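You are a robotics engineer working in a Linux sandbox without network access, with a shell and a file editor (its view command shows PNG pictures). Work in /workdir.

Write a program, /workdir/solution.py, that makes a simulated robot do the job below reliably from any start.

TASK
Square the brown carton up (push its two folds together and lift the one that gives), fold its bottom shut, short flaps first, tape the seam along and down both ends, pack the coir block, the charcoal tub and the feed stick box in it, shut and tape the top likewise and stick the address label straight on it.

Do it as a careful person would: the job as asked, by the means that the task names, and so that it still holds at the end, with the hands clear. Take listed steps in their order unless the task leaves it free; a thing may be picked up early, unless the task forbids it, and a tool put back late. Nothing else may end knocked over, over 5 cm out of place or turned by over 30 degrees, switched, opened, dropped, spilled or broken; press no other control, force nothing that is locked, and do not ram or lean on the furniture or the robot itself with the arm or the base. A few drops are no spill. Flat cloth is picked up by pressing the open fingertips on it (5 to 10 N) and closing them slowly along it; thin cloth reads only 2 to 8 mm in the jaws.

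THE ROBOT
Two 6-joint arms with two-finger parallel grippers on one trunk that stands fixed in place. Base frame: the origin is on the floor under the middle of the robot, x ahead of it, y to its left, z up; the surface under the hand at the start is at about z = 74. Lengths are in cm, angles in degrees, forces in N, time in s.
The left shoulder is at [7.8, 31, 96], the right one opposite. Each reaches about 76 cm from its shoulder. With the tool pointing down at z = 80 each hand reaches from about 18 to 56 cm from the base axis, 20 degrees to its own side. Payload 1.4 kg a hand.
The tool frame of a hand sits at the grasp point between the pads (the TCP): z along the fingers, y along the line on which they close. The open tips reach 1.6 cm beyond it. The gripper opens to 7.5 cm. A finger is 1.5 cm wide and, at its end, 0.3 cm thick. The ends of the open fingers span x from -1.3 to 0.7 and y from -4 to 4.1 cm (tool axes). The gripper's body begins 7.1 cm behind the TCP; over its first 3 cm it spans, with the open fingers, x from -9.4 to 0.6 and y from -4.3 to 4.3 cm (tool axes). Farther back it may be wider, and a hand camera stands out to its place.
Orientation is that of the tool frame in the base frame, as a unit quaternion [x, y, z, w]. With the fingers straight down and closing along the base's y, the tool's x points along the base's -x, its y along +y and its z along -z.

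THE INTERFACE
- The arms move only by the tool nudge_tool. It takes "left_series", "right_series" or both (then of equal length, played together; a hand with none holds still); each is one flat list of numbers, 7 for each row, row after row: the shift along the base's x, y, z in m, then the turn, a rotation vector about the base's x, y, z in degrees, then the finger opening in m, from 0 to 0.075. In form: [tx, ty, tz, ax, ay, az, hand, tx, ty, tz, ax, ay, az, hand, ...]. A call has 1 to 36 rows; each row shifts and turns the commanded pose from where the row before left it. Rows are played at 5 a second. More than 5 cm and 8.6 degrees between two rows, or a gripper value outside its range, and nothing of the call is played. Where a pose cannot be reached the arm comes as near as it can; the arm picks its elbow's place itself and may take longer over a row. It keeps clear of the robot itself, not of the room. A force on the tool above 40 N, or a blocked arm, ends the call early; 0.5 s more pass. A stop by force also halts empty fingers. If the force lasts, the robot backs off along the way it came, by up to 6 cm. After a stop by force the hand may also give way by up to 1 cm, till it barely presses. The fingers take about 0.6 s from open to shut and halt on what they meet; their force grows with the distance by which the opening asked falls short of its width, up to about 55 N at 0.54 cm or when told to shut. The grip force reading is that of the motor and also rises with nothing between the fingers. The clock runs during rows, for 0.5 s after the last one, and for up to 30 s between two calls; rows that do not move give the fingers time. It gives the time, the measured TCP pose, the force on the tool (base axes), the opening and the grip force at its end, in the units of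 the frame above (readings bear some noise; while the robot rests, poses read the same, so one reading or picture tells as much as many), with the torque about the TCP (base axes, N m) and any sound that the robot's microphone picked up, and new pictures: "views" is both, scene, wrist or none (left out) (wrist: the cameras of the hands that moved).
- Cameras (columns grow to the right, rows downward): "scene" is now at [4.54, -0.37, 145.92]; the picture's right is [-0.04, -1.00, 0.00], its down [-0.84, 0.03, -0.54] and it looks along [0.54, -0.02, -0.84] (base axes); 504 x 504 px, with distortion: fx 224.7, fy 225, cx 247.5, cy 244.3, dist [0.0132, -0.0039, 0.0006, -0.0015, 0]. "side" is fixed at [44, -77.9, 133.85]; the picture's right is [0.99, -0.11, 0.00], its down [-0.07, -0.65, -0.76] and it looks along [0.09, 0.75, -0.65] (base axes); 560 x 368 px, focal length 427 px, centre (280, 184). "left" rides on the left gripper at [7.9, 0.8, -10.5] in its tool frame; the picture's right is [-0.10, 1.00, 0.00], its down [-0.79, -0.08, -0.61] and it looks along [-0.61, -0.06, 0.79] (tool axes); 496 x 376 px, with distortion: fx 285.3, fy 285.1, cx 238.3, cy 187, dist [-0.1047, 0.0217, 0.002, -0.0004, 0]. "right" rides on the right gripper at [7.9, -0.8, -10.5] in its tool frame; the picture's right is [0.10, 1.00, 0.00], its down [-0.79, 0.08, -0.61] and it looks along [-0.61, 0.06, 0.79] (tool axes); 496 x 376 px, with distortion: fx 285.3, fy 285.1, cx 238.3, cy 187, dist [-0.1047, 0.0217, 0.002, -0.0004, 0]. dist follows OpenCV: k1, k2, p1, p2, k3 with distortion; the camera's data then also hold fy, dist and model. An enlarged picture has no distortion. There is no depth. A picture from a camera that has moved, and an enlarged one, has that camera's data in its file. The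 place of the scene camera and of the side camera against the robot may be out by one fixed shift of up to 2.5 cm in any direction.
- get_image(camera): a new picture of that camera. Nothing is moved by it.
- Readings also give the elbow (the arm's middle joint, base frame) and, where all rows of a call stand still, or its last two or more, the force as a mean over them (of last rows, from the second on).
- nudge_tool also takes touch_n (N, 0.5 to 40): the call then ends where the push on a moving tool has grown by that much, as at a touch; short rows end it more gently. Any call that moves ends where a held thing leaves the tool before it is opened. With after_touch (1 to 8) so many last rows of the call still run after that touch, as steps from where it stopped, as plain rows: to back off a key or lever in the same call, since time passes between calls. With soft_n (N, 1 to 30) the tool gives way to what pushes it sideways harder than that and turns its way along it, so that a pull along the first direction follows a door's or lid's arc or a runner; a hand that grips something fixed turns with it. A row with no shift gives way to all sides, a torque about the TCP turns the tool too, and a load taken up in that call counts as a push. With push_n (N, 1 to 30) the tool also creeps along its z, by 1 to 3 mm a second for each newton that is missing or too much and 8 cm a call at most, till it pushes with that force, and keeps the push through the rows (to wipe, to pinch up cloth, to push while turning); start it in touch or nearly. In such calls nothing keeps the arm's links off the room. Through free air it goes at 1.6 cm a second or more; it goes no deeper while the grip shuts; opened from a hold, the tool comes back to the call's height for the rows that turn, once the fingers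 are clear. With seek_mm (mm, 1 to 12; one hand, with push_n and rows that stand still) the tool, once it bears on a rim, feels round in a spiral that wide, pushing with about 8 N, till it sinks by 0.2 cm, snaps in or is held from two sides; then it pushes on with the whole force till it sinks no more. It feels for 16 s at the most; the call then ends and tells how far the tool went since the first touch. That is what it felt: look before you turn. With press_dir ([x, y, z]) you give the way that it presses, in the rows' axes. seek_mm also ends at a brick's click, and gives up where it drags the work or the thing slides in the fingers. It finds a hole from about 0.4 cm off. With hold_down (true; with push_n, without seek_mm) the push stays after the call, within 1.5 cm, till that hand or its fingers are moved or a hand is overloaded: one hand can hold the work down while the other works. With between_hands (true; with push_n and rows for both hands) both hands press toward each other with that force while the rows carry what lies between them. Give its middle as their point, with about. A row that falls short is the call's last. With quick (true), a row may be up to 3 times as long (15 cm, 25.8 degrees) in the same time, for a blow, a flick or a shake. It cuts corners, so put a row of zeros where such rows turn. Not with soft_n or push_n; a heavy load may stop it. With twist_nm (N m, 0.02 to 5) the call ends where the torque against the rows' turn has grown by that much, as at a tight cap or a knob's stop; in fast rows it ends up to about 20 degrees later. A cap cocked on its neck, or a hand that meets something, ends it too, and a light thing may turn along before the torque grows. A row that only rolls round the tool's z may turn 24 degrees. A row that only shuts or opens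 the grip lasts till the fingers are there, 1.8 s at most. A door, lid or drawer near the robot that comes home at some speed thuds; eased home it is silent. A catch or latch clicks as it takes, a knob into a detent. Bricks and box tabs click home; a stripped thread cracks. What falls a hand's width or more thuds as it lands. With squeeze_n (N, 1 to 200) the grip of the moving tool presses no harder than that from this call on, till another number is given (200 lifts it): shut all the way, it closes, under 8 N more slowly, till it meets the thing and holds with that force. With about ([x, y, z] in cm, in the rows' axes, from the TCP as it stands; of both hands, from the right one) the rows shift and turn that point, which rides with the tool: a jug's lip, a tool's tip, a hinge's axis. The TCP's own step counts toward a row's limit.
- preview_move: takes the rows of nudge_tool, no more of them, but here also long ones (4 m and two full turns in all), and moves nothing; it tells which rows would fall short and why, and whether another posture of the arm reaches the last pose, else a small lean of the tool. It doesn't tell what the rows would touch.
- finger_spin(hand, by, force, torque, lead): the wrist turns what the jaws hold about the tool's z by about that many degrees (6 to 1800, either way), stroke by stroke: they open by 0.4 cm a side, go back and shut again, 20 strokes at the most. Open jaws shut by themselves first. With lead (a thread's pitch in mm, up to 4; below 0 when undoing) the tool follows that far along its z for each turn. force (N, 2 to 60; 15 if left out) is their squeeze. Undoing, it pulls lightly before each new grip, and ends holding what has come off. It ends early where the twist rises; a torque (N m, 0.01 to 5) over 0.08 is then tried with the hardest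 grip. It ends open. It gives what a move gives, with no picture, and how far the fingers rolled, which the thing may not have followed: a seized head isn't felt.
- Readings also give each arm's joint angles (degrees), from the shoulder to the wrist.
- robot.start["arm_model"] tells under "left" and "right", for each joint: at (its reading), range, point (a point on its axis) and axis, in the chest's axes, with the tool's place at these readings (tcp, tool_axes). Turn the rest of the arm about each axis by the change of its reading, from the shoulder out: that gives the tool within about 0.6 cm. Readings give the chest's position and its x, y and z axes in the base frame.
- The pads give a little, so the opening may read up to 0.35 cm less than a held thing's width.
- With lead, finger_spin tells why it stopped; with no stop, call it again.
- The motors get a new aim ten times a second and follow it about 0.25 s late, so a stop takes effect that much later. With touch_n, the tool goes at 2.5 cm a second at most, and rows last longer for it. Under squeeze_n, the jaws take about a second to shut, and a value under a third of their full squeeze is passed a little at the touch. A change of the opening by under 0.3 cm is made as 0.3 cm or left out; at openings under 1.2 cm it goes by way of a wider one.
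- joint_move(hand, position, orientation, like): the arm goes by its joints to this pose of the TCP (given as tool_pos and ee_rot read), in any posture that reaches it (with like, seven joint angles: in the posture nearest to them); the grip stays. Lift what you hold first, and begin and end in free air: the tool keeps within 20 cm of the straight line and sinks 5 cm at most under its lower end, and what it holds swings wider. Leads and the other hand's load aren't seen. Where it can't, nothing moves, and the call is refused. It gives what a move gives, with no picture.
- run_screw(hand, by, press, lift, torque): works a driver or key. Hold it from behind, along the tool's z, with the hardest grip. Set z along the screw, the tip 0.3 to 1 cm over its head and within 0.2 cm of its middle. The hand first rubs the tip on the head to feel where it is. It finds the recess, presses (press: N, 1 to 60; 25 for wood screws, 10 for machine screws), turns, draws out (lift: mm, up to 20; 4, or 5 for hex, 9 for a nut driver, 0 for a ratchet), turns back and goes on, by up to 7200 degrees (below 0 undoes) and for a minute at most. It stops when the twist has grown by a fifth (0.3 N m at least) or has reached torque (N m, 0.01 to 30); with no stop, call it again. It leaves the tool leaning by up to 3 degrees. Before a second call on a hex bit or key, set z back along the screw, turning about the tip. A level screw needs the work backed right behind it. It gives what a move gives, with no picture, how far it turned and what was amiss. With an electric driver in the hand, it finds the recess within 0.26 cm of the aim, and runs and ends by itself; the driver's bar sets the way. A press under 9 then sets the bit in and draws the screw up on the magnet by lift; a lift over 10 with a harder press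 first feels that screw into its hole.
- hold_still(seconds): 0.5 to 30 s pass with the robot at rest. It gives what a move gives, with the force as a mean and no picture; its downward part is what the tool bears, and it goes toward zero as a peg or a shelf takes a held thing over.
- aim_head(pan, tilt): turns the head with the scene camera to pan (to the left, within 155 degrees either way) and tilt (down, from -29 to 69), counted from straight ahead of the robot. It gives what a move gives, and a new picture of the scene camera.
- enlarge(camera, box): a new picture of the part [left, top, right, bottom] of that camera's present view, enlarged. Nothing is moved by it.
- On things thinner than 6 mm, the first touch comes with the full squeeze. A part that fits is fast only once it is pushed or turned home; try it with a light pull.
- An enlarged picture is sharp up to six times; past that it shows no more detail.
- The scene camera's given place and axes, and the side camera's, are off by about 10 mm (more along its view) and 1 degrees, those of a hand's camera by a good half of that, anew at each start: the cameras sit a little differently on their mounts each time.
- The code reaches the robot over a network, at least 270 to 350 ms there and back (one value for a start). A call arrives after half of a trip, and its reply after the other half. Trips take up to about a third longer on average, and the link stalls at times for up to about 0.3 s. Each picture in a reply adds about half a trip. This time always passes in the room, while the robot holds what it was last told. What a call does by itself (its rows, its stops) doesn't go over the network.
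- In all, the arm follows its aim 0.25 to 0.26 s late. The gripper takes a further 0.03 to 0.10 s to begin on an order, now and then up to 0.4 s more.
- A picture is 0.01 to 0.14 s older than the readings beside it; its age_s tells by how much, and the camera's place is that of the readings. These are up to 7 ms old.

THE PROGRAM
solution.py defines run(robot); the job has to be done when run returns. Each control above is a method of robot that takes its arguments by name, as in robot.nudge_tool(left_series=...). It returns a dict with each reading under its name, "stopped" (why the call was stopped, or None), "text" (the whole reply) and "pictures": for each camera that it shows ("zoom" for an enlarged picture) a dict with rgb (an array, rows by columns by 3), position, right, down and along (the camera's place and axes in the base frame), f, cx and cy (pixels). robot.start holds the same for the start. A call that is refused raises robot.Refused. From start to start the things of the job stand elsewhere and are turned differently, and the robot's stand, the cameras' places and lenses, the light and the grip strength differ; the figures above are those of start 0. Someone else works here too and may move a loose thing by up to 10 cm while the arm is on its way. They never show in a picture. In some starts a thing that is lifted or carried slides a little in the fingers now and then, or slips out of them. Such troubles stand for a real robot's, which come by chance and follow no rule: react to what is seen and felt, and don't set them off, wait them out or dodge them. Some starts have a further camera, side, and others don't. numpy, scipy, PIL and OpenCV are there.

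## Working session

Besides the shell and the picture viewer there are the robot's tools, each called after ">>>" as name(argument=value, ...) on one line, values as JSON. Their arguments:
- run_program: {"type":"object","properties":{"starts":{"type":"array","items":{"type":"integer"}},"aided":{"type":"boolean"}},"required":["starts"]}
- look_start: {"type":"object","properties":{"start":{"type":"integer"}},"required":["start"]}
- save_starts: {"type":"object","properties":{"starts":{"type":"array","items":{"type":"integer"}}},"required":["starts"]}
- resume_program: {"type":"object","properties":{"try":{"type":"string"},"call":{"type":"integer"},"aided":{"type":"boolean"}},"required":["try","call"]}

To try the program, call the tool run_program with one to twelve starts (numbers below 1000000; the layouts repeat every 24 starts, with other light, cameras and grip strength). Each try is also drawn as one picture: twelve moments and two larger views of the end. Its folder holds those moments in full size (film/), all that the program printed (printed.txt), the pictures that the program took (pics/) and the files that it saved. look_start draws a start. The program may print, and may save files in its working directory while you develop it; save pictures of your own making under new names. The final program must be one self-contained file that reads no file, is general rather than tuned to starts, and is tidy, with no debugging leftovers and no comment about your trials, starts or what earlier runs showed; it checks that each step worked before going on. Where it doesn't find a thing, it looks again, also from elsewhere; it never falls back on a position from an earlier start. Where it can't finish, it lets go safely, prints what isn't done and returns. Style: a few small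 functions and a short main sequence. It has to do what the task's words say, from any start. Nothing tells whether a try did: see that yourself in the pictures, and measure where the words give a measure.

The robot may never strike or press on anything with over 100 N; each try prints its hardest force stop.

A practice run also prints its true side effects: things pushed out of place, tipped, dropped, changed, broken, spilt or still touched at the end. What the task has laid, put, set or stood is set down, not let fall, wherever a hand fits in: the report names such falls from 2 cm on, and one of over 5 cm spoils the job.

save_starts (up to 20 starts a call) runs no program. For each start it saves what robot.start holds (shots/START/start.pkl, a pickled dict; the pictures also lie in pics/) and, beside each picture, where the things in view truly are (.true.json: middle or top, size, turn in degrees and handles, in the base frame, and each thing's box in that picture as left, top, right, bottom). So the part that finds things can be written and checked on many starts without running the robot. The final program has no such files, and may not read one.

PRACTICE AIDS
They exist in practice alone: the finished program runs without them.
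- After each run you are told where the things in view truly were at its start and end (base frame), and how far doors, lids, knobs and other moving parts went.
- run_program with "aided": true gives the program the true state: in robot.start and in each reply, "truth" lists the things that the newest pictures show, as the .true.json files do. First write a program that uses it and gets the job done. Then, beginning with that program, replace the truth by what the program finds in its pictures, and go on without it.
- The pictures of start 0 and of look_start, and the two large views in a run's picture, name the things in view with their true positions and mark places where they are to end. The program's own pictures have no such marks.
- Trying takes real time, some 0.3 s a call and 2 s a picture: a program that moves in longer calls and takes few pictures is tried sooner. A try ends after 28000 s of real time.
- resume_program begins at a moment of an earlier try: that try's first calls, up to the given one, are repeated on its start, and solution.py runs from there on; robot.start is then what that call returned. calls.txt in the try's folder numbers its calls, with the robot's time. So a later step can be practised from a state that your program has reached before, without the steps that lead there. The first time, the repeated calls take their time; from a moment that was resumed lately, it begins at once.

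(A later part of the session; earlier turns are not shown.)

```bash
cd /workdir; cat src/i_turn.py src/j_flaps.py src/k_tape.py
```

```text
# ---------------------------------------------------------------- turning the carton over

def flap_grip(carton, flap, depth, along, skew, side):
    """The tool pose that pinches a flap at this depth from its crease, coming in its plane at a skew."""
    return carton.flap(*flap) @ Pose((depth, along, CARD / 2), tool_axes(-heading(skew), side * heading(skew + 90)))


def lying_place(job, place):
    return vec(max(49, job.edge + 15.5), place[1] + 3, 25)


def working_place(job):
    """Where the carton is to stand (x, y, yaw): with its seam in the gun's reach and room round it."""
    things, square = job.space.boxes(["carton", "table"]), Carton(Pose(), 90)

    def rooms(place):
        yield things.gaps(square.moved(*place, 90).balls()).min()
        yield things.gaps(square.moved(*lying_place(job, place), 180).balls()).min() + 3
    places = product(np.arange(max(42.5, job.edge + 13), 50.6, 1.5), range(-25, -14, 2), [30])
    return vec(*job.space.best(places, rooms, "make room for the carton",
                               lambda place: norm(np.subtract(place[:2], (43, -21))) / 3, 8, -1))


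def packing_place(job):
    """The working place, or one further right if that leaves too little room to take the goods."""
    goods = Boxes([box for name in SIZES for box in job.space.things[name]])
    gap = goods.gaps(Carton(Pose(), 90).moved(*job.place, 270).balls()).min()
    return job.place - Y * (7.5 - gap) * (gap < 4)


def stand_up(job, goal):
    """Raises the lying carton by its upper long flap until it stands on its top at goal (x, y, yaw)."""
    rig, space, carton, flap = job.rig, job.space, job.carton, ("back", BOTTOM)
    start = carton.stance()
    far = ((carton.corners() - carton.middle()) @ heading(start[2])).max()

    def pivoted(tip, lift, bend):
        middle = vec(*goal[:2], 0) + heading(goal[2]) * (7.8 * sin(tip) - far * cos(tip) - 7.8)
        return vec(*middle[:2], goal[2], tip, lift, bend)
    path = [carton.moved(*state[:5]).changed(flaps={flap: state[5]}) for state in (
        *np.linspace(vec(*start, 0, -25), pivoted(62, 0.7, -12), 8),
        pivoted(70, 0.3, -13), pivoted(80, 0, -13), pivoted(90, 0.1, -14), pivoted(90, 0, -4))]
    keys = [(path[k], job.around(path[k])) for k in (11, 0, 4, 7)]
    grip = lambda state, o: flap_grip(state, flap, 5.6, *o[1:])
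    entry = lambda o: Pose(grip(carton, o).pos, grip(path[0], o).axes)

    def rooms(o):
        yield space.room(o[0], drawn_back(entry(o), 6), space.boxes(), 5)
        yield space.room(o[0], drawn_back(grip(path[-1], o), 5), keys[0][1], 3)
        for state, boxes in keys:
            yield space.room(o[0], grip(state, o), boxes, 0.3, touch=(grip(state, o).pos, 7))
    options = product(SIDE, range(-8, 9, 4), range(-70, 71, 10), (1, -1))
    choice = space.best(options, rooms, "stand the carton up", lambda o: abs(o[1]) / 10 + abs(o[2]) / 100)
    hand = choice[0]
    job.park(other_hand(hand))
    space.travel(hand, drawn_back(entry(choice), 6), width=5)
    confirm_carton(job)
    rig.move({hand: entry(choice)}, speed=1.5, rest=1)
    rig.move({hand: grip(path[0], choice)}, speed=0.5, grip=SHUT, rest=2)
    rig.move({hand: [grip(state, choice) for state in path[1:8]]}, speed=1.5)
    rig.move({hand: [grip(state, choice) for state in path[8:]]}, speed=0.8, rest=2)
    rig.set_grip(hand, 3)
    rig.move({hand: drawn_back(grip(path[-1], choice), 5)}, speed=1.5)
    job.expect(path[-1])


def walk(job, states, hinge, most_roll):
    """Two fingertips take the carton by its end walls like a hinge and lead it through sixteen states."""
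    rig, space = job.rig, job.space
    path = [job.carton.moved(*state) for state in states]
    keys = [(k, job.around(path[k])) for k in (0, 15, 7, 4, 11)]

    def pose(hand, axes, k, gap=0):
        state, rolled = path[k], min(states[k][3] - states[0][3], most_roll)
        out = state.pose.axes[:, 1] * SIDE[hand]
        point = state.pose @ hinge + out * (LENGTH / 2 + CARD + gap)
        return touching(point, rot(Z, states[k][2]) @ rot(Y, rolled) @ axes, out)
    turns = {}
    for hand, side in SIDE.items():
        rooms = lambda axes: (space.room(hand, pose(hand, axes, k, gap), boxes, SHUT,
                                         touch=(pose(hand, axes, k) @ TIP, 6)) for gap in (0, 2.5) for k, boxes in keys)
        turns[hand] = space.best(tool_turns(75, 15, -Y * side), rooms, "clamp the carton",
                                 lambda axes: 2 + 2 * side * axes[1, 2], least=-0.1)

    def clamp(steps, force, gap=0, **options):
        rig.move({hand: [job.press(hand, pose(hand, turns[hand], k, gap), -path[k].pose.axes[:, 1] * side * force)
                         for k in steps] for hand, side in SIDE.items()}, **options)
    for hand in SIDE:
        space.travel(hand, pose(hand, turns[hand], 0, 2.5), width=SHUT)
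    confirm_carton(job)
    clamp([0], 0, speed=0.8)
    clamp([0], 12, speed=0.6, rest=1)
    for steps in (range(1, 9), range(9, 16)):
        clamp(steps, 12, speed=1.0, rest=1)
    clamp([15], 0, speed=0.6)
    clamp([15], 0, 2.5, speed=1)
    job.expect(path[-1])


def tip_over(job, goal):
    """Walks the carton over its far edge to goal (x, y, yaw)."""
    carton, start = job.carton, job.carton.stance()
    rest = 90 * round(start[3] / 90)
    hinge, balance = {90: (vec(-3.2, 0, 3.8), 37), 180: (vec(3.3, 0, 5.9), 42)}[rest]
    far, high = ((carton.corners() - carton.middle()) @ heading(start[2])).max(), carton.middle()[2] - TABLE

    def pivoted(tip, short=0.0):
        middle = vec(*goal[:2], 0) + heading(goal[2]) * (high * sin(tip) - far * cos(tip) - high - short)
        return vec(*middle[:2], goal[2], rest + tip, np.interp(tip - balance, (-5, 0, 12), (0.6, 0.6, 0)))
    walk(job, [*np.linspace(vec(*start, 0), pivoted(balance - 4, 3), 8), pivoted(balance, 1.5),
               *(pivoted(tip) for tip in np.linspace(balance + 6, 90, 7))], hinge, balance)


def shift_to(job, goal):
    """Slides the standing carton to goal (x, y, yaw), unless it is near enough."""
    start = job.carton.stance()
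    if norm(start[:2] - goal[:2]) > 3.5 or abs(start[2] - goal[2]) > 10:
        walk(job, np.linspace(vec(*start, 0), vec(*goal, start[3], 0), 16), vec(-1, 0, 7.8), 0)
        see_carton(job)


def turn_to(job, tip):
    """Turns the carton on until it is tipped by this much: 90 is bottom up, 270 upright."""
    for attempt in range(3):
        now = 90 * round(job.carton.stance()[3] / 90)
        if now >= tip:
            return
        if now == 0:
            job.place = working_place(job)
            stand_up(job, job.place)
        else:
            tip_over(job, lying_place(job, job.place) if now == 90 else packing_place(job))
        see_carton(job)
    raise Failed("the carton did not turn over")


# ---------------------------------------------------------------- folding the flaps

def crease(job, flap):
    """Pinches one flap and bends it inwards as far as the hand can follow."""
    rig, space, carton = job.rig, job.space, job.carton
    long, start = flap[0] in LONG, carton.flaps[flap]
    angles = (82, 78, 74, 70) if long else (55, 50, 45, 40)
    alongs, skews = ((9.5, 8, 5, 0), range(-90, 91, 10)) if long else ((4, 2, 0, -2), range(-40, 41, 10))
    at = lambda angle: carton.changed(flaps={flap: angle})
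    grip = lambda o, angle: flap_grip(at(angle), flap, 6, o[2] * np.sign(o[3]), *o[3:])
    others = job.around(carton, without=[flap])

    def rooms(o):
        for angle in np.linspace(o[1], start, 8):
            yield space.room(o[0], grip(o, angle), others, 0.3, touch=(grip(o, angle).pos, 2.5))
        yield Boxes([carton.panels()[flap]]).gaps(carried(grip(o, start), PALM)).min()
        for angle, back in product((start, 0.52 * o[1]), (4.5, 2)):
            yield space.room(o[0], drawn_back(grip(o, angle), back), others, 3) + 0.5
    choice = space.best(product(SIDE, angles, alongs, skews, (1, -1)), rooms, "fold a flap",
                        lambda o: (angles[0] - o[1]) / 20 + abs(o[3]) / 150, enough=1.5)
    hand, most = choice[:2]
    job.park(other_hand(hand))
    space.travel(hand, drawn_back(grip(choice, start), 4.5), width=3)
    confirm_carton(job)
    rig.move({hand: grip(choice, start)}, speed=1.5)
    rig.set_grip(hand, SHUT)
    rig.move({hand: [grip(choice, angle) for angle in np.linspace(start, most, 9)[1:]]}, speed=1.2, rest=2)
    rig.move({hand: [grip(choice, angle) for angle in np.linspace(most, 0.52 * most, 4)[1:]]}, speed=1.2)
    rig.set_grip(hand, 2)
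    rig.move({hand: drawn_back(grip(choice, 0.52 * most), 4.5)}, speed=1.5)
    job.expect(at(0.5 * most))
    see_carton(job)


def push_flaps(job, walls, end):
    """Both hands push two facing flaps in at once, so that the carton stays where it is."""
    rig, space, carton = job.rig, job.space, job.carton
    if walls == LONG:
        walls = sorted(LONG, key=lambda wall: -carton.wall(wall).axes[0, 2])
    depth, aside, most = (6, 0, 108) if walls == SHORT else (5.3, 1.3, 97)
    flaps = {hand: (wall, end) for hand, wall in zip(SIDE, walls)}
    at = lambda angle: carton.changed(flaps={flap: angle for flap in flaps.values()})
    start, turns = min(carton.flaps[flap] for flap in flaps.values()), {}

    def tip(hand, angle, axes, gap=0):
        point = carton.flap(*flaps[hand], angle) @ vec(depth, 0, CARD + 0.25 + gap)
        return placed(point + carton.pose.axes[:, 1] * SIDE[hand] * aside, axes, TIP)
    for hand in SIDE:
        fence = Pose(carton.middle(), carton.pose.axes) @ Pose(-Y * SIDE[hand] * 10), vec(30, 10, 15)
        keys = [(angle, job.around(at(angle), more=[fence])) for angle in np.linspace(most - 8, start - 15, 6)]
        rooms = lambda axes: (space.room(hand, tip(hand, angle, axes), boxes, SHUT,
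                                         touch=(tip(hand, angle, axes) @ TIP, 4)) for angle, boxes in keys)
        turns[hand] = space.best(tool_turns(72, 12), rooms, "push a flap in", lambda axes: 1 + axes[2, 2], 1.5, -0.2)
    for hand in SIDE:
        space.travel(hand, tip(hand, start - 15, turns[hand], 0.4), width=SHUT)
    confirm_carton(job)
    for angles, speed in ((np.linspace(start - 10, most, 15), 0.8), (np.linspace(most, 35, 6), 1.5)):
        rig.move({hand: [tip(hand, angle, turns[hand]) for angle in angles] for hand in SIDE}, speed=speed, rest=2)
    job.expect(at(0.55 * most))
    see_carton(job)


def overbend(job, flap, most=153):
    """Squeezes a short flap down against its own wall, so that it springs back to about level."""
    rig, space, carton = job.rig, job.space, job.carton
    up, out = carton.pose.axes[:, 0] * flap[1], carton.wall(flap[0]).axes[:, 2]
    across, depth, span = cross(up, out), 3.3, 5.3

    def way(o):
        """Down with the outer fingertip well clear of the wall, then in until it is beside it."""
        _, tilt, lean, side, along = o
        axes = rot(across, lean) @ rot(out, tilt) @ tool_axes(-up, across * side)
        inner = TIP - Y * np.sign(axes[:, 1] @ out) * span / cos(lean) / 2
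        passed = span * sin(lean) / cos(lean) - 1
        return [placed(carton.flap(*flap).pos + across * along - out * inward + up * height, axes, inner)
                for inward, height in (*zip(repeat(3.5), np.linspace(4.5, passed, 4)), (4.1, -1.6), (4.7, -depth))]
    others = job.around(carton, without=[flap, flap[0]])
    choice = space.best(product(SIDE, range(-40, 41, 8), range(0, 26, 5), (1, -1), (-4, -2, 0, 2, 4)),
                        lambda o: (space.room(o[0], pose, others, span) for pose in way(o)[::-1]),
                        "overbend a short flap", lambda o: abs(o[1]) / 80 + o[2] / 30 + abs(o[4]) / 10, enough=1.5)
    hand, lean, poses = choice[0], choice[2], way(choice)
    job.park(other_hand(hand))
    space.travel(hand, poses[0], width=span / cos(lean))
    confirm_carton(job)
    rig.move({hand: poses}, speed=0.8, rest=1, touch_n=18)
    rig.set_grip(hand, ((depth * sin(180 - most) + CARD) / cos(180 - most) + CARD) / cos(lean))
    rig.set_grip(hand, span / cos(lean))
    rig.move({hand: poses[::-1]}, speed=1.5)
    job.expect(carton.changed(flaps={flap: 90}))
    see_carton(job)


def fold_short_flaps(job, end):
    flaps = [(wall, end) for wall in SHORT]
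    least = lambda: min(job.carton.flaps[flap] for flap in flaps)
    for flap in flaps:
        if end == BOTTOM and job.carton.flaps[flap] < 12:
            crease(job, flap)
    if least() < 38:
        shift_to(job, job.place)
        push_flaps(job, SHORT, end)
    for flap in flaps:
        if 38 <= job.carton.flaps[flap] < 78:
            overbend(job, flap)
    if least() < 78:
        raise Failed("a short flap stands too high")


def fold_long_flaps(job, end):
    shift_to(job, job.place)
    flaps = [(wall, end) for wall in LONG]
    least = lambda: min(job.carton.flaps[flap] for flap in flaps)
    for flap in flaps:
        if job.carton.flaps[flap] < 22:
            crease(job, flap)
    if 22 <= least() < 38:
        push_flaps(job, LONG, end)
    if least() < 34:
        raise Failed("a long flap stands too high")


# ---------------------------------------------------------------- the tape gun

GUN_WEIGHT, GUN_MIDDLE = 4.5, vec(2.5, 0, 2.7)
GUN_BALLS = np.array([(*(ROLL + 2.9 * heading(a)), 2.9) for a in range(0, 360, 45)]
                     + [(x, -1.7, 3, 1.6) for x in (-14, -11.5, -9, -6.5, -4)]
                     + [(14.2, -5.1, z, 1.25) for z in (1.2, 3, 4.6)] + [(12.5, -3, z, 0.8) for z in (0.8, 3, 5)])


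def gun_grip(tilt, along, side):
    """The tool pose on the gun's handle; side is 1 with the hand's camera towards the roll, else -1."""
    return Pose((along, -1.7, 2.6), tool_axes(vec(sin(tilt), 0, -cos(tilt)), X * side))


TAPING_GRIP = gun_grip(10, -4.8, 1)


def grip_rooms(job, gun, grip):
    """The margins of the open right hand on the lying gun and above it."""
    boxes = job.space.boxes([GUN], [(gun @ box, half) for box, half in KINDS[GUN].boxes[:4]])
    yield job.space.room("right", gun @ grip, boxes, 5) + 1
    yield job.space.room("right", gun @ grip + Z * 8, boxes, 5)


def take_gun(job, grip):
    rig, space = job.rig, job.space
    space.travel("right", job.places[GUN] @ grip + Z * 8, width=5, rest=1)
    confirm(job, "right", GUN)
    pose = job.places[GUN] @ grip
    rig.move({"right": [pose + Z * 5, pose]}, speed=1.5, rest=1)
    if abs(rig.set_grip("right", SHUT) - 2.2) > 0.5:
        rig.set_grip("right", 5)
        raise Failed("the hand missed the tape gun's handle")
    job.hold("right", GUN, grip, GUN_BALLS)
    rig.move({"right": pose + Z * 4}, speed=1.5)


def leave_gun(job, place):
    rig, pose = job.rig, place @ job.held["right"][1]
    job.space.travel("right", pose + Z * 4, speed=3)
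    rig.move({"right": pose + Z * 0.2}, speed=0.7, rest=2)
    rig.set_grip("right", 5)
    job.release("right")
    job.put(GUN, place)
    rig.move({"right": pose + Z * 8}, speed=2)
    job.park("right")
    locate(job, GUN, radius=20)


def move_gun(job, places):
    """Carries the gun to the first of these places that can be reached."""
    grips = [gun_grip(tilt, along, -1) for along in (-5, -6.5) for tilt in range(10, 51, 10)]
    place, grip = job.space.best(product(range(len(places)), range(len(grips))),
                                 lambda o: chain(grip_rooms(job, job.places[GUN], grips[o[1]]),
                                                 grip_rooms(job, places[o[0]], grips[o[1]])),
                                 "move the tape gun", lambda o: o[0] / 50 + o[1] / 20, enough=1.5)
    take_gun(job, grips[grip])
    leave_gun(job, places[place])


def lay_gun_ready(job):
    """Lays the gun aside, turned so that the hand can take it the way round that taping needs."""
    if GUN in job.turned and min(grip_rooms(job, job.places[GUN], TAPING_GRIP)) > 0.5:
        return
    roll, things = job.homes[GUN] @ ROLL, job.space.boxes([GUN, "table"])
    gap = lambda place: things.gaps(carried(place, GUN_BALLS)).min()
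    places = [placed(vec(x, y, roll[2]), rot(Z, yaw), ROLL) for x, y, yaw in product(
        np.arange(job.edge + 8, roll[0] + 1, 2), range(-62, -47, 2), (35, 42, 50, 60))]
    places = [place for place in places if gap(place) > 1.5 and min(grip_rooms(job, place, TAPING_GRIP)) > 1.2]
    move_gun(job, sorted(places, key=lambda place: norm(place @ ROLL - (41, -59, 77)) - min(gap(place), 8))[:40])
    job.turned.add(GUN)


def put_gun_back(job):
    for attempt in range(3):
        off, turn = job.places[GUN].gap(job.homes[GUN])
        if off < 2.5 and turn < 12:
            return
        move_gun(job, [job.homes[GUN] + shift for shift in (0 * X, -1.5 * X, Y - X)])
    raise Failed("the tape gun is not back in its place")


# ---------------------------------------------------------------- taping

def seam_frame(carton, end):
    """The middle of the shut end's outer face, with y along the seam to the left and z up."""
    middle = carton.middle() + carton.pose.axes[:, 0] * end * (HEIGHT / 2 + CARD)
    return level(*middle[:2], carton.stance()[2], middle[2])


def gun_pose(seam, along, height, lean):
    """The tool pose that puts the roller there, the handle leaning ahead of it."""
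    down, ahead = seam.axes @ vec(0, -sin(lean), -cos(lean)), seam.axes @ vec(0, cos(lean), -sin(lean))
    return placed(seam @ vec(0, along, height), np.column_stack([down, -ahead, cross(ahead, down)]), ROLLER) @ TAPING_GRIP


def roll_along(job, seam, points, speed=0.8):
    """Leads the roller through points: along, height, lean, and its push along and upwards."""
    held = TAPING_GRIP.inverse()
    poses = [job.press("right", job.press("right", gun_pose(seam, *point[:3]), Z * GUN_WEIGHT, held @ GUN_MIDDLE),
                       seam.axes @ vec(0, *point[3:]), held @ ROLLER) for point in points]
    return job.rig.move({"right": poses}, speed=speed, rest=2)


def roller_place(job, seam):
    return seam.inverse() @ (job.rig.pose("right") @ (TAPING_GRIP.inverse() @ ROLLER))


def tape_first_end(job, seam):
    """Rolls the tape up the first wall till the roller is felt to slip over the edge; gives the seam as felt."""
    roll_along(job, seam, [(-14, -5.5, -25, 0, 0), (-12.5, -5.5, -25, 5, 0), (-12.5, -2.5, -25, 5, 0)])
    wall = roller_place(job, seam)[1]
    for height in np.arange(-1.8, 4, 0.7):
        roll_along(job, seam, [(-12.5, height, -25, 4, 0)])
        if roller_place(job, seam)[1] > wall + 1.2:
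            seam += Z * (height - 0.5)
            roll_along(job, seam, [(-9, 1.2, -15, 1, -8), (-6, 1.2, 0, 1, -10), (0, 1.2, 0, 1, -10)])
            return seam
    raise Failed("the tape gun did not get over the first edge")


def tape_last_end(job, seam):
    """Rolls on till the roller is felt to drop off the edge, then down the last wall."""
    roll_along(job, seam, [(4, 1.2, 20, 1, -10), (8.5, 1.2, 45, 1, -6)])
    top = roller_place(job, seam)[2]
    for along in np.arange(9.2, 16, 0.7):
        roll_along(job, seam, [(along, 1.2, 45, 1, -6)])
        if roller_place(job, seam)[2] < top - 0.8:
            along += 0.8
            roll_along(job, seam, [(along, -1.5, 45, -1, 0), (along, -2, 45, -4.5, 0), (along, -5.3, 45, -4.5, 0)])
            return along
    raise Failed("the tape gun did not get over the last edge")


def cut_tape(job, seam, along):
    """Tilts the gun till its blade meets the wall, and takes it away."""
    for lean in (35, 25, 15):
        roll_along(job, seam, [(along, -5.3, lean, -4.5, 0)])
        if job.rig.heard("snap"):
            break
    roll_along(job, seam, [(along + 3, -5.3, lean, 0, 0), (along + 4, 3, lean, 0, 0)], 1.5)


def hold_flaps(job, seam, end):
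    """The open left hand presses both long flaps shut ahead of the gun."""
    space, shut = job.space, job.around(job.carton.changed(flaps={(wall, end): 90 for wall in LONG}))
    gun = space.balls("right", gun_pose(seam, 0, 1.2, 0))

    def pose(o, height):
        return touching(seam @ vec(0, 8.5, height), seam.axes @ tool_axes(-Z * cos(o[0]) - Y * sin(o[0]), Y * o[1]), Z, OPEN)

    def rooms(o):
        yield space.room("left", pose(o, 0), shut, OPEN, gun, (pose(o, 0) @ TIP, 6))
        yield space.room("left", pose(o, 6.5), space.boxes(), OPEN)
    choice = space.best(product(range(10, 70, 5), (1, -1)), rooms, "hold the flaps", lambda o: abs(o[0] - 35) / 30)
    space.travel("left", pose(choice, 6.5), width=OPEN)
    job.rig.move({"left": [job.press("left", pose(choice, height), -Z * 22 * max(0, 1 - height / 4.5))
                           for height in range(5, -1, -1)]}, speed=0.6, rest=3)
    job.expect(job.carton.changed(flaps={(wall, end): 90 for wall in LONG}))
    return pose(choice, 0)


def hold_carton(job, seam):
    """The left fingertips press on the far flap, clear of the gun's way over the last edge."""
    space, boxes = job.space, job.space.boxes()
    gun = np.vstack([space.balls("right", gun_pose(seam, *point))
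                     for point in ((0, 1.2, 0), (4, 1.2, 20), (8.5, 1.2, 45), (12.5, 0, 45), (12.5, -5.5, 45))])
    turns = [axes for axes in tool_turns(72, 12) if axes[:, 2] @ seam.axes[:, 0] < 0.1]
    pose = lambda o: touching(seam @ vec(5.6, o[1], 0), o[0], Z)
    choice = space.best(product(turns, (2, 7)), lambda o: [space.room("left", pose(o), boxes, SHUT, gun, (pose(o) @ TIP, 6))],
                        "hold the carton", lambda o: 2 + 2 * o[0][2, 2], enough=1.5)
    space.travel("left", pose(choice) + Z * 2.5, width=SHUT)
    job.rig.move({"left": [pose(choice), job.press("left", pose(choice), -Z * 22)]}, speed=0.6, rest=2)
    return pose(choice)


def lift_off(job, pose):
    job.rig.move({"left": [pose, pose + Z * 3]}, speed=1)


def tape_seam(job, end):
    shift_to(job, job.place)
    lay_gun_ready(job)
    take_gun(job, TAPING_GRIP)
    seam = seam_frame(job.carton, end)
    job.space.travel("right", gun_pose(seam, -16, -5, -22))
    confirm_carton(job)
    held = hold_flaps(job, seam, end)
    see_carton(job, park=False)
    seam = tape_first_end(job, seam_frame(job.carton, end))
    lift_off(job, held)
    held = hold_carton(job, seam)
    cut_tape(job, seam, tape_last_end(job, seam))
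    lift_off(job, held)
    job.park("left")
    leave_gun(job, job.places[GUN])
    see_carton(job)
```

```bash
cd /workdir; cat src/l_pack.py src/m_label.py src/y_main.py src/dev1.py tmp/e.py src/harness.py; cat tmp/dry.py; cat tmp/all.sh
```

```text
# ---------------------------------------------------------------- packing

# The hand only just fits into the carton, and the short flaps need room to be overbent.
# Per thing: the grasp's offset and tilt; where along the carton it goes in and ends; its place across.
PACKING = {COIR: (2.5, 15, 0, 0, 0.6), FEED: (-2.8, 20, 5.5, 6.6, -1.7), TUB: (0, 11, 2.6, 0.9, -1.6)}
FLOOR, RIM = 0.75, 17.8


def good_grip(name, along, tilt, lean=0):
    """The tool pose on one of the goods, its camera towards the thing's x and raised by the tilt."""
    return Pose((along, 0, SIZES[name][2] - 0.3), rot(X, lean) @ tool_axes(vec(sin(tilt), 0, -cos(tilt)), X))


def good_balls(name):
    radius = SIZES[name].min() / 2
    return np.array([(*(SIZES[name] / 2 - radius) * (x, y, z) + Z * SIZES[name][2] / 2, radius + 0.3)
                     for x in (-1, 0, 1) for y in (-1, 1) for z in (-1, 1)])


def like_poses(name, pose):
    return [pose @ Pose(axes=rot(Z, yaw)) for yaw in range(0, 360, 15 if name == TUB else 180)]


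def opening(name):
    return SIZES[name][1] + 2


def grasp_rooms(job, hand, name, pose):
    boxes = job.space.boxes([name])
    yield job.space.room(hand, pose, boxes, opening(name), touch=(pose.pos - Z * 2, 3.2))
    yield job.space.room(hand, pose + Z * 6, boxes, opening(name))


def take_good(job, hand, name, pose, grip):
    rig, space = job.rig, job.space
    job.park(other_hand(hand))
    space.travel(hand, pose @ grip + Z * 6, width=opening(name), rest=1)
    pose = confirm(job, hand, name) @ pose
    rig.move({hand: [pose @ grip + Z * 4.5, pose @ grip]}, speed=1.2, rest=1)
    if abs(rig.set_grip(hand, SHUT, squeeze_n=16) - SIZES[name][1]) > 0.6:
        let_go(job, hand, opening(name))
        raise Failed("the hand missed the " + name)
    job.hold(hand, name, grip, good_balls(name))
    rig.move({hand: pose @ grip + Z * 6}, speed=1.5)


def let_go(job, hand, width):
    job.rig.set_grip(hand, width, squeeze_n=200)
    job.release(hand)


def set_down(job, hand, place):
    name, grip = job.held[hand]
    job.space.travel(hand, place @ grip + Z * 6, speed=3)
    job.rig.move({hand: place @ grip + Z * (0.1 + 2 * abs(grip.axes[2, 1]))}, speed=0.8, rest=1)
    let_go(job, hand, opening(name))
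    job.put(name, place)
    job.rig.move({hand: place @ grip + Z * 6}, speed=1.5)
    job.park(hand)
    locate(job, name)


def near_places(job, name):
    """Free places on the table where the right hand could take one of the goods as packing needs."""
    grip, boxes = good_grip(name, *PACKING[name][:2]), job.space.boxes([name, "table"])
    leftmost = max((home @ box @ (CUBE * half))[:, 1].max() for thing, home in job.homes.items()
                   for box, half in KINDS[thing].boxes)
    rated = []
    for x, y, yaw in product(np.arange(job.edge + 4, 54, 2), range(12, -16, -2), range(0, 360, 20)):
        place = level(x, y, yaw)
        balls = carried(place, good_balls(name))
        room = min(2.2, boxes.gaps(balls).min() - 0.5, (balls[:, 0] - balls[:, 3]).min() - job.edge, leftmost - balls[:, 1].max())
        if room > 0.6 and job.rig.arms["right"].joints(place @ grip)[1] > 3:
            rated.append((min(room, *grasp_rooms(job, "right", name, place @ grip)), place))
    best = max([1.0] + [room for room, _ in rated])
    return [place for room, place in rated if room > best - 0.4]


def bring_near(job, name):
    """Sets one of the goods down where the right hand can take it as packing needs."""
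    space, free = job.space, near_places(job, name)
    grasps = [(hand, pose, good_grip(name, 0, tilt, lean), abs(tilt + 10) / 60 + abs(lean) / 25)
              for hand, pose, tilt, lean in product(SIDE, like_poses(name, job.places[name]), range(-55, 11, 8), range(-20, 21, 10))]
    grasps = [(*o[:3], o[3] - min(1.5, *grasp_rooms(job, o[0], name, o[1] @ o[2]))) for o in grasps
              if all(room > 0.3 for room in grasp_rooms(job, o[0], name, o[1] @ o[2]))]
    places = [end for place in free[::1 + len(free) // 30] for end in like_poses(name, place)[::2 if name == TUB else 1]]
    (hand, pose, grip, _), place = space.best(
        product(sorted(grasps, key=lambda o: o[3])[:40], places), lambda o: grasp_rooms(job, o[0][0], name, o[1] @ o[0][2]),
        "bring the %s near" % name, lambda o: o[0][3] + norm(o[1].pos - o[0][1].pos) / 60, 1.5)
    take_good(job, hand, name, pose, grip)
    set_down(job, hand, place)


def lean_inside(across, more=0):
    """Leans the hand so that its wrist motor keeps clear of the far flap."""
    return rot(Y, -3.5 * (across + 2.7) - more)


def way_in(carton, name, side, slant):
    """The thing's poses from above the flaps down to its place; side is the end that the hand's camera faces."""
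    _, _, entry, end, across = PACKING[name]
    floor, (_, width, height) = level(*carton.stance()[:3]), SIZES[name]
    stops = [(entry, 0, RIM + 2, slant), (entry, 0, RIM - height, slant / 2), (entry, 0, RIM - height - 5, 0),
             (entry, across, FLOOR + 4.5, 0), (entry, across, FLOOR + 0.9, 0), (end, across, FLOOR + 0.6, 0),
             (end, across, FLOOR, 0)]
    return [floor @ placed(vec(a, s * side, z + height + abs(lean_inside(a, more)[0, 2]) * width / 2),
                           lean_inside(a, more) @ rot(Z, 90 * side), Z * height) for s, a, z, more in stops]


def push_aside(job, side):
    """The shut fingers, still inside the carton, push the coir block against the far wall."""
    floor = level(*job.carton.stance()[:3])
    axes = rot(Z, 90 * side) @ good_grip(COIR, 0, 7).axes
    at = lambda across, height: floor @ Pose((across, 1.2 * side, FLOOR + height), lean_inside(across) @ axes)
    job.rig.move({"right": at(0, 6.5)}, speed=1.5)
    job.rig.set_grip("right", SHUT)
    job.rig.move({"right": [at(-3.6, 6.5), at(-3.6, 3), at(1.8, 3), at(0.3, 3.5), at(0, 6.5)]}, speed=1, touch_n=15)


def pack(job, name, side):
    rig, space, grip = job.rig, job.space, good_grip(name, *PACKING[name][:2])
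    rooms = lambda pose: grasp_rooms(job, "right", name, pose @ grip)
    if max(min(rooms(pose)) for pose in like_poses(name, job.places[name])) < 1:
        bring_near(job, name)
    pose = space.best(like_poses(name, job.places[name]), rooms, "take the " + name)
    take_good(job, "right", name, pose, grip)
    width, boxes = SIZES[name][1] + 0.9, space.boxes()
    slant = space.best(range(0, 41, 6), lambda slant: (space.room("right", pose @ grip, boxes, width)
                                                       for pose in way_in(job.carton, name, side, slant)[:2]),
                       "pack the " + name, lambda slant: slant / 40, 1.2, -0.2)
    way = [pose @ grip for pose in way_in(job.carton, name, side, slant)]
    space.travel("right", way[0], speed=3, rest=1)
    confirm_carton(job)
    rig.move({"right": way[1:]}, speed=1, rest=1, touch_n=15)
    let_go(job, "right", width)
    rig.move({"right": way[-1] + Z * 2.5}, speed=1.5)
    if name == COIR:
        push_aside(job, side)
    rig.move({"right": way[2::-1]}, speed=1.5)
    see_carton(job)


# ---------------------------------------------------------------- the address label
# The label's frame has x along it, away from the end that sticks out of the feeder.

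def label_grip(pitch, side, skew):
    """The tool pose that pinches the label's near end by its faces."""
    return placed(X * (1.5 - LABEL_HALF[0]), rot(Z, skew) @ tool_axes(vec(cos(pitch), 0, -sin(pitch)), Y * side), Z * TIP[2])


def way_down(job, side, skew):
    """The hand's poses that let the label's drooping end down on the top first, then the rest."""
    seam = seam_frame(job.carton, TOP)
    axes = seam.axes @ rot(Z, -90) @ label_grip(20, side, skew).axes
    return [placed(seam @ vec(0, along, height), axes, Z * TIP[2])
            for along, height in ((5.7, 8), (5.7, 5.3), (6.5, 4), (7.2, 2.5), (7.5, 0.9))]


def take_label(job):
    """The left hand draws the label off its feeder; gives the side and skew of its grip."""
    rig, space, boxes = job.rig, job.space, job.space.boxes()
    pose = lambda o: job.places[LABEL] @ label_grip(*o)
    away = lambda o: pose(o) - job.places[LABEL].axes[:, 0] * 10 + Z * 6

    def rooms(o):
        yield space.room("left", pose(o), boxes, 3, touch=(pose(o) @ TIP, 5))
        yield min(space.room("left", at, boxes, 3) for at in (drawn_back(pose(o), 5), away(o)))
        yield min(space.room("left", at, boxes, SHUT, touch=(at @ TIP, 5)) for at in way_down(job, *o[1:]))
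    choice = space.best(product(range(0, 46, 5), (1, -1), range(-30, 31, 10)), rooms, "take the label",
                        lambda o: abs(o[0] - 10) / 30 + abs(o[2]) / 30)
    space.travel("left", drawn_back(pose(choice), 5), width=3, rest=2)
    confirm(job, "left", LABEL)
    rig.move({"left": [drawn_back(pose(choice), 4), pose(choice)]}, speed=1, rest=2)
    rig.set_grip("left", SHUT)
    rig.move({"left": away(choice)}, speed=0.6, rest=1)
    droop = np.array([(4.5 * k - 3, y, -0.7 * k * k, 1) for k in (0, 1, 2) for y in (-3, 3)])
    space.loads["left"] = carried(label_grip(*choice).inverse(), droop)
    return choice[1:]


def stick_label(job):
    """Lays the label along the seam; the right fingertips hold it while the left ones slip out, then press it on."""
    rig, space, seam = job.rig, job.space, seam_frame(job.carton, TOP)
    way = way_down(job, *take_label(job))
    space.travel("left", way[0], speed=3, rest=2)
    job.release("left")
    rig.move({"left": way[1:]}, speed=0.6, rest=1)
    at = lambda axes, across, along: touching(seam @ vec(across, along, 0), axes, Z)
    boxes, left = space.boxes(), space.other("right")

    def rooms(axes):
        for across, along, other in ((0, 1, left), (-2.6, -1, None), (2.6, -1, None), (-2.6, 9, None), (2.6, 9, None)):
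            pose = at(axes, across, along)
            yield space.room("right", pose, boxes, SHUT, other, (pose @ TIP, 6))
    axes = space.best(tool_turns(36, 12), rooms, "press the label on", lambda axes: 4 + 4 * axes[2, 2])
    space.travel("right", at(axes, 0, 1) + Z * 2, width=SHUT)
    lower = Z * (rig.touch("right", -Z, 3.5).pos - at(axes, 0, 1).pos)[2]
    pressed = lambda across, along: job.press("right", at(axes, across, along) + lower, -Z * 9)
    rig.move({"right": pressed(0, 1)}, speed=0.6, rest=1)
    rig.set_grip("left", 1.2)
    rig.move({"left": [way[-1] + seam.axes @ vec(0, 5, 1.2), way[-1] + seam.axes @ vec(0, 9, 4)]}, speed=0.6)
    job.park("left")
    dabs = [at(axes, 0, 1) + Z * 1.8]
    for along, across in product((3.8, 6.3, 8.7, 1.3, -1.1), (0, -2.9, 2.9)):
        dabs += [at(axes, across, along) + Z * 1.8, pressed(across, along), pressed(across, along), at(axes, across, along) + Z * 1.8]
    rig.move({"right": dabs + [dabs[-1] + Z * 2]}, speed=1.2)
    job.park()


# ---------------------------------------------------------------- the job

def back_off(job):
    """After a step has failed: sets down what the hands hold, parks them and looks at the carton again."""
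    rig = job.rig
    for hand in SIDE:
        name = job.held.get(hand, [None])[0]
        if name and rig.width(hand) < 1:
            job.release(hand)
        elif not name and rig.width(hand) > 0.15:
            rig.set_grip(hand, min(OPEN, rig.width(hand) + 0.6))
        if job.space.boxes().gaps(job.space.balls(hand)).min() < 1:
            rig.move({hand: drawn_back(rig.pose(hand), 4) + Z}, speed=1)
    for hand, (name, _) in list(job.held.items()):
        leave_gun(job, job.places[GUN]) if name == GUN else set_down(job, hand, job.places[name])
    job.park()
    if job.carton.angle < 12:
        see_flat(job)
    else:
        see_carton(job)


def attempt(job, step, *arguments):
    for left in (2, 1, 0):
        try:
            return step(job, *arguments)
        except Failed as trouble:
            print("Trouble: %s." % trouble)
            back_off(job)
            if not left:
                raise


STEPS = [("find the things", get_to_know),
         ("lay the tape gun ready", lay_gun_ready),
         ("square the carton up", square_up),
         ("stand it bottom up", turn_to, 90),
         ("fold the bottom's short flaps", fold_short_flaps, BOTTOM),
         ("fold the bottom's long flaps", fold_long_flaps, BOTTOM),
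         ("tape the bottom", tape_seam, BOTTOM),
         ("turn the carton upright", turn_to, 270),
         ("pack the coir block", pack, COIR, 1),
         ("pack the feed stick box", pack, FEED, -1),
         ("pack the charcoal tub", pack, TUB, 1),
         ("fold the top's short flaps", fold_short_flaps, TOP),
         ("fold the top's long flaps", fold_long_flaps, TOP),
         ("tape the top", tape_seam, TOP),
         ("put the tape gun back", put_gun_back),
         ("stick the label on", stick_label)]
import time, sys as _sys
np.set_printoptions(precision=2, suppress=True, linewidth=200)
DRY=False; VIEWS=[]; TAG=['']; LOG=[]; TRACE=[]; JOB=[None]
def log(*a): s=' '.join(str(x) for x in a); LOG.append(s); TRACE.append(s)
def tdict(r): return {t['name']:t for t in r.get('truth') or []}
def flat_truth(T):
    b=T['brown carton back wall']; yaw=bearing(-np.array(b['axis'])); c=np.array(b['centre'])+15*heading(yaw+90); return level(c[0],c[1],yaw)
TN={COIR:COIR,FEED:FEED,TUB:TUB,GUN:'green tape gun',LABEL:LABEL}
def thing_truth(n,t):
    x=t[TN[n]]; return level(*x['centre'][:2],x['yaw']+90*(n==LABEL),KINDS[n].z)
def box(c,h): return np.array([np.array(c)+vec(a,b,0)*h for a in(-1,1) for b in(-1,1)])
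def ortho(view,origin,ex,ey,x0,x1,y0,y1,k=30,grid=True):
    xs=np.arange(x0,x1,1/k); ys=np.arange(y1,y0,-1/k); P=origin+xs[None,:,None]*ex+ys[:,None,None]*ey
    px=view.pixels(P).astype(np.float32); im=cv2.remap(view.rgb,px[...,0],px[...,1],cv2.INTER_CUBIC).copy()
    if grid:
        for x in range(int(np.ceil(x0)),int(x1)+1):
            for y in range(int(np.ceil(y0)),int(y1)+1): cv2.circle(im,(int((x-x0)*k),int((y1-y)*k)),2 if x%5==0 and y%5==0 else 1,(255,0,0) if x and y else (0,255,0),-1)
    return im
Pose.__repr__=lambda p:'P(%.1f,%.1f,%.1f;%.0f)'%(*p.pos,bearing(p.axes[:,0]))
def caller(skip=('move','set_grip','touch','travel','park','_dbg','<lambda>','clamp','roll_along','_v2','zoom','look','_view')):
    f=_sys._getframe(2); via=''
    while f.f_code.co_name in skip: via=f.f_code.co_name[:4]+'.'; f=f.f_back
    return '%s:%d %s'%(f.f_code.co_name,f.f_lineno,via)
def fit_carton(t,prior):
    c=prior.changed(); obs={}
    for n,x in t.items():
        if n.startswith('brown carton') and 'now' in x:
            w=n.split()[2:]
            if w[1]=='wall':
                c.angle=180-x['now'] if w[0]=='back' else x['now']; obs[w[0]]=x['centre']
            else:
                k=(w[0],BOTTOM if w[1]=='bottom' else TOP); c.flaps[k]=x['now']; obs[k]=x['centre']
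    if 'brown carton' in t: obs['front']=t['brown carton']['centre']
    c.err=9
    if len(obs)<3: return c
    P=c.changed(pose=Pose()).panels(); a=np.array([P[k][0].pos for k in obs]); b=np.array(list(obs.values()))
    R=Rotation.align_vectors(b-b.mean(0),a-a.mean(0))[0].as_matrix(); c.pose=Pose(b.mean(0)-R@a.mean(0),R); c.err=abs(c.pose@a-b).max(); return c
def cstr(c):
    return 'C%s roll %.0f z %.1f ang %.0f '%(c.stance().round(1),np.degrees(c.pose.axes[2,1]),c.corners()[:,2].min()-TABLE,c.angle)+' '.join('%s%s=%.0f'%(k[0][0],'bt'[k[1]>0],a) for k,a in sorted(c.flaps.items(),key=lambda i:i[0][::-1]) if abs(a)>1.5)
_move=Rig.move
def _dbg(s,ways,**k):
    who=caller(); ok=_move(s,ways,**k); st=s.state; o='  #%d t%.0f %s'%(s.robot.n,st['t'],who)
    for h in ways:
        p=s.pose(h); o+=' %s tip%s lag%s F%s w%.2f'%(h[0].upper(),(p@TIP).round(1),(p@TIP-s.aim(h)@TIP).round(1),s.force(h).round(0),s.width(h))
    o+=''.join(' ['+l[:60]+']' for l in st['text'].split('\n') if 'heard' in l)
    t=tdict(st)
    if t and hasattr(JOB[0],'carton'):
        c=fit_carton(t,JOB[0].carton)
        if c.err<9: o+='\n         '+cstr(c)
        for h,(n,g) in JOB[0].held.items():
            if TN[n] in t: o+=' | %s in hand %s'%(n[:4],((s.pose(h)@g.inverse()).inverse()@t[TN[n]]['centre']).round(1))
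    TRACE.append(o)
    if not ok and 'touc' not in who:
        log('  !! #%d %s'%(s.robot.n,who),[l[:170] for l in st['text'].split('\n') if 'reach' in l or l.startswith('stopped')])
    return ok
Rig.move=_dbg
def why(S,h,pose,boxes,width,other=None):
    q,m=S.rig.arms[h].joints(pose); b=S.balls(h,pose,width,q); g=boxes.gaps(b)
    return 'q%s m%.0f box%.1f@%d stand%.1f'%(q.round(0),m,g.min(),g.argmin(),S.stand.gaps(b[:-2]).min())+('' if other is None else ' other%.1f'%ball_gap(b,other))
_best=Space.best
def _fmt(o): return ' '.join(str((x[:,2].round(1),x[:,0].round(1)) if getattr(x,'shape',0)==(3,3) else _fmt(x) if isinstance(x,tuple) else round(float(x),2) if isinstance(x,(float,np.floating)) else x) for x in (o if isinstance(o,tuple) else [o]))
def _best2(options,rooms,what,*a,**k):
    options=list(options); t0=time.process_time()
    try:
        o=_best(options,rooms,what,*a,**k)
        log('   >',what,_fmt(o),'room %.1f'%min(rooms(o)),'%.0fs'%(time.process_time()-t0)); return o
    except Failed:
        R=sorted([(-min(r),i,r) for i in range(0,len(options),1+len(options)//400) for r in [list(rooms(options[i]))]])
        for _,i,r in R[:2]: log('   no',what,_fmt(options[i]),np.array(r))
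        if not R: log('   no options',what)
        raise
Space.best=staticmethod(_best2)
_v=Rig._view
def _v2(s,camera,reply,name):
    v=_v(s,camera,reply,name); v.truth=tdict(reply); v.tag=TAG[0]+' '+caller(); v.call=s.robot.n; job=JOB[0]
    v.prior=getattr(job,'carton',None); v.places=dict(job.places); v.held=dict(job.held); v.hands={h:s.pose(h) for h in SIDE}
    v.balls=np.vstack([job.space.balls(h,s.pose(h)) for h in SIDE]); VIEWS.append(v); return v
Rig._view=_v2
def sidezoom(rig,centre,half):
    r=rig.robot
    if 'side' not in r.start['pictures']: return {}
    v=View(r.start['pictures']['side']); p=v.pixels(centre); k=half*v.focal[0]/norm(centre-v.camera.pos); kx=k*560/368
    return tdict(r.enlarge(camera='side',box=[float(max(0,p[0]-kx)),float(max(0,p[1]-k)),float(min(560,p[0]+kx)),float(min(368,p[1]+k))]))
_put=Job.put
def _put2(job,n,pose):
    _put(job,n,pose); t=VIEWS[-1].truth if VIEWS else {}; who=caller(())
    if TN[n] in t and who.split(':')[0] in('locate','confirm','look_round'):
        T=thing_truth(n,t); log('    %s %s %s err %s %.0f'%(who,n[:6],pose,(pose.pos-T.pos)[:2].round(1),wrap(bearing(pose.axes[:,0])-bearing(T.axes[:,0]),180)*(n!=TUB)))
Job.put=_put2
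_la=look_again
def look_again(job,view,kind,before):
    p=_la(job,view,kind,before)
    if p is None or kind is FLAT: log('    again',before,p)
    return p
def true_carton(job):
    v=job.rig.zoom(around_point(job.carton.middle(),21)); t=dict(v.truth)
    if len([n for n in t if n.startswith('brown carton')])<7: t.update(sidezoom(job.rig,job.carton.middle(),20))
    v.true=fit_carton(t,job.carton); return v.true
def see_carton(job,park=True):
    if park: job.park()
    c=true_carton(job); log('    saw',cstr(c),'' if c.err<.3 else 'err %.1f'%c.err); job.expect(c)
def confirm_carton(job):
    c=true_carton(job)
    if norm(c.middle()-job.carton.middle())>1.5: raise Failed('the carton has been moved')

import pickle as _pk, traceback as _tb, types as _ty
class _Count:
    def __init__(s,robot,n,start): s._r=robot; s.n=n; s.start=start; s.Refused=robot.Refused
    def __getattr__(s,name):
        def call(**kw):
            s.n+=1; return getattr(s._r,name)(**kw)
        return call
def _reg():
    m=_ty.ModuleType('sol'); _sys.modules['sol']=m
    for k,v in list(globals().items()):
        if isinstance(v,type) and v.__module__ in(__name__,'builtins','sol') and k[0].isupper() and k!='Rotation':
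            try: v.__module__='sol'; setattr(m,k,v)
            except TypeError: pass
def run(robot):
    _reg(); t0=time.time()
    if _RESUME:
        n,start,job=_pk.load(open(_RESUME,'rb')); r=_Count(robot,n,start); job.rig.robot=r; job.rig.state=robot.start if 'left_tool_pos' in robot.start else job.rig.state
    else:
        r=_Count(robot,0,robot.start); job=Job(r)
    JOB[0]=job; end='ok'; k=-1
    globals()['print']=log
    try:
        for k in range(_FIRST,_LAST+1):
            what,step,*args=STEPS[k]; TAG[0]=str(k)
            if _ONCE: globals()[step.__name__](job,*args)
            else: attempt(job,globals()[step.__name__],*args)
            job.rig.robot=None; _pk.dump((r.n,r.start,job),open('ck_%d.pkl'%k,'wb')); job.rig.robot=r
            log('-- %d %s done, call %d, t %.0f, real %.0f'%(k,what,r.n,job.rig.state['t'],time.time()-t0))
        if 'extra' in globals(): extra(job)
    except Exception as e:
        end='FAILED %r'%e; log(_tb.format_exc()[-700:])
    del globals()['print']
    if not DRY: _pk.dump(VIEWS,open('views.pkl','wb'))
    open('log.txt','w').write('\n'.join(LOG)+'\n'); open('trace.txt','w').write('\n'.join(TRACE)+'\n')
    print('step',k,end,'troubles',sum(l.startswith('Trouble') for l in LOG),'real %.0f'%(time.time()-t0))
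"""dry.py START [+v]: dry run of solution.py on a kinematic mock (no contacts; perception = expectation)"""
import sys,os,pickle,copy,glob,json,numpy as np
S=int(sys.argv[1]); os.makedirs('/tmp/dry/%d'%S,exist_ok=True); os.chdir('/tmp/dry/%d'%S)
g={'__name__':'sol'}; exec(compile(open('/workdir/solution.py').read(),'solution.py','exec'),g); globals().update({k:v for k,v in g.items() if k[0]!='_'})
g['DRY']=True; g['_ONCE']=True
for x in sys.argv[2:]:
    if x[0]!='+':
        a,b=map(int,x.split('-')); g['_FIRST'],g['_LAST']=a,b
        if a: g['_RESUME']='ck_%d.pkl'%(a-1)
def _rp(job,seam):
    L=sys._getframe(1).f_locals
    return vec(0,3*(L.get('height',-9)>0),-3*(L.get('along',0)>11.5))
g['roller_place']=_rp
LAY=pickle.load(open('/workdir/tmp/layouts.pkl','rb'))[S]
def get_to_know(job):
    job.rig.move(PARK,speed=4); job.edge=LAY['edge']; job.expect(Carton(level(*LAY['flat'])))
    job.space.things['poster']=[(level(*LAY['poster'])@Pose(axes=rot(Y,15))@Pose((10,0,12)),vec(10,30,18))]
    for n in KINDS: job.put(n,level(*LAY[n],KINDS[n].z))
    if '+cal' in sys.argv:
      for h in SIDE:
        P=looking_poses(job.space,h,job.carton.pose@FLAT_MIDDLE,7); log('poses',len(P))
        for p in P: job.space.travel(h,p)
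        job.park(h)
    job.homes=dict(job.places)
def see_carton(job,park=True):
    if park: job.park()
def touch(rig,hand,d,dist): rig.move({hand:rig.aim(hand)+d*(dist-1.5)}); return rig.pose(hand)
_sg=Rig.set_grip
def set_grip(rig,hand,w,**k):
    f=sys._getframe(1); r=_sg(rig,hand,w,**k)
    if w==0 and f.f_code.co_name in('take_gun','take_good'): r=rig.robot.fix[hand]=rig.state[hand+'_gripper_width']=2.2 if f.f_code.co_name=='take_gun' else SIZES[f.f_locals['name']][1]
    elif w>0: rig.robot.fix[hand]=0
    return r
Rig.touch=touch; Rig.set_grip=set_grip
g.update(get_to_know=get_to_know,see_carton=see_carton,confirm_carton=lambda job:0,see_flat=lambda job:0,confirm_flat=lambda job:0,
  locate=lambda *a,**k:0,confirm=lambda *a:Pose())
if 'dry_hooks' in g: g['dry_hooks'](g)
class Refused(Exception): pass
class Mock:
    Refused=Refused
    def __init__(s):
        g['_reg']()
        if g['_RESUME']: n,s.s0,job=pickle.load(open(g['_RESUME'],'rb')); st=job.rig.state
        else: st=s.s0=pickle.load(open('/workdir/shots/%s/start.pkl'%S,'rb'))
        st=dict(st,truth=[]); s.start=dict(st); s.st=dict(st); s.fix={h:0 for h in SIDE}
        s.p={h:(job.rig.sent[h] if g['_RESUME'] else Pose(st[h+'_tool_pos'],Rotation.from_quat(st[h+'_ee_rot']).as_matrix())) for h in SIDE}
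    def out(s,**k):
        for h,p in s.p.items(): s.st[h+'_tool_pos']=list(p.pos); s.st[h+'_ee_rot']=list(Rotation.from_matrix(p.axes).as_quat())
        s.st.update(stopped=None,text=''); return dict(s.st,**k)
    def nudge_tool(s,**k):
        text=''
        for h in SIDE:
            if h+'_series' in k:
                R=np.reshape(k[h+'_series'],(-1,7)); assert 1<=len(R)<=36
                for r in R:
                    assert norm(r[:3])<=.05 and norm(r[3:6])<=8.6,('row too long',r)
                    s.p[h]=Pose(s.p[h].pos+r[:3]*100,from_rotvec(r[3:6])@s.p[h].axes); q,m=joints_for(h,s.p[h])
                    if m<-2.5 and not text: text='!'; log('   DRY: limit',caller(('move','_dbg','call','travel','nudge_tool','clamp','roll_along')),h,q.round(0),round(m))
                s.st[h+'_gripper_width']=R[-1,6]*100 or s.fix[h]; s.st['t']+=len(R)*.2/(1+('left_series' in k and 'right_series' in k))
        return s.out()
    def __getattr__(s,n): return lambda **k: s.out()
mock=Mock(); g['_Count'].fix=mock.fix
print('%2d'%S,end=' '); g['run'](mock)
print('\n'.join(l for l in LOG if '+v' in sys.argv or 'DRY' in l or l.startswith(('   no','Trace'))))
#!/bin/bash
# dry run on all layouts
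cd /workdir; seq 0 23 | xargs -P2 -I{} sh -c "OMP_NUM_THREADS=1 OPENBLAS_NUM_THREADS=1 python tmp/dry.py {} $* > /tmp/dry/o_{}.txt 2>&1"
for s in $(seq 0 23); do grep -v '^$' /tmp/dry/o_$s.txt | grep -v 'no take the \(coir\|feed\|char\)' | grep -v '^ *\(File\|\^\|~\|Trace\)' | cut -c1-200 | head -${N:-5}; done
```

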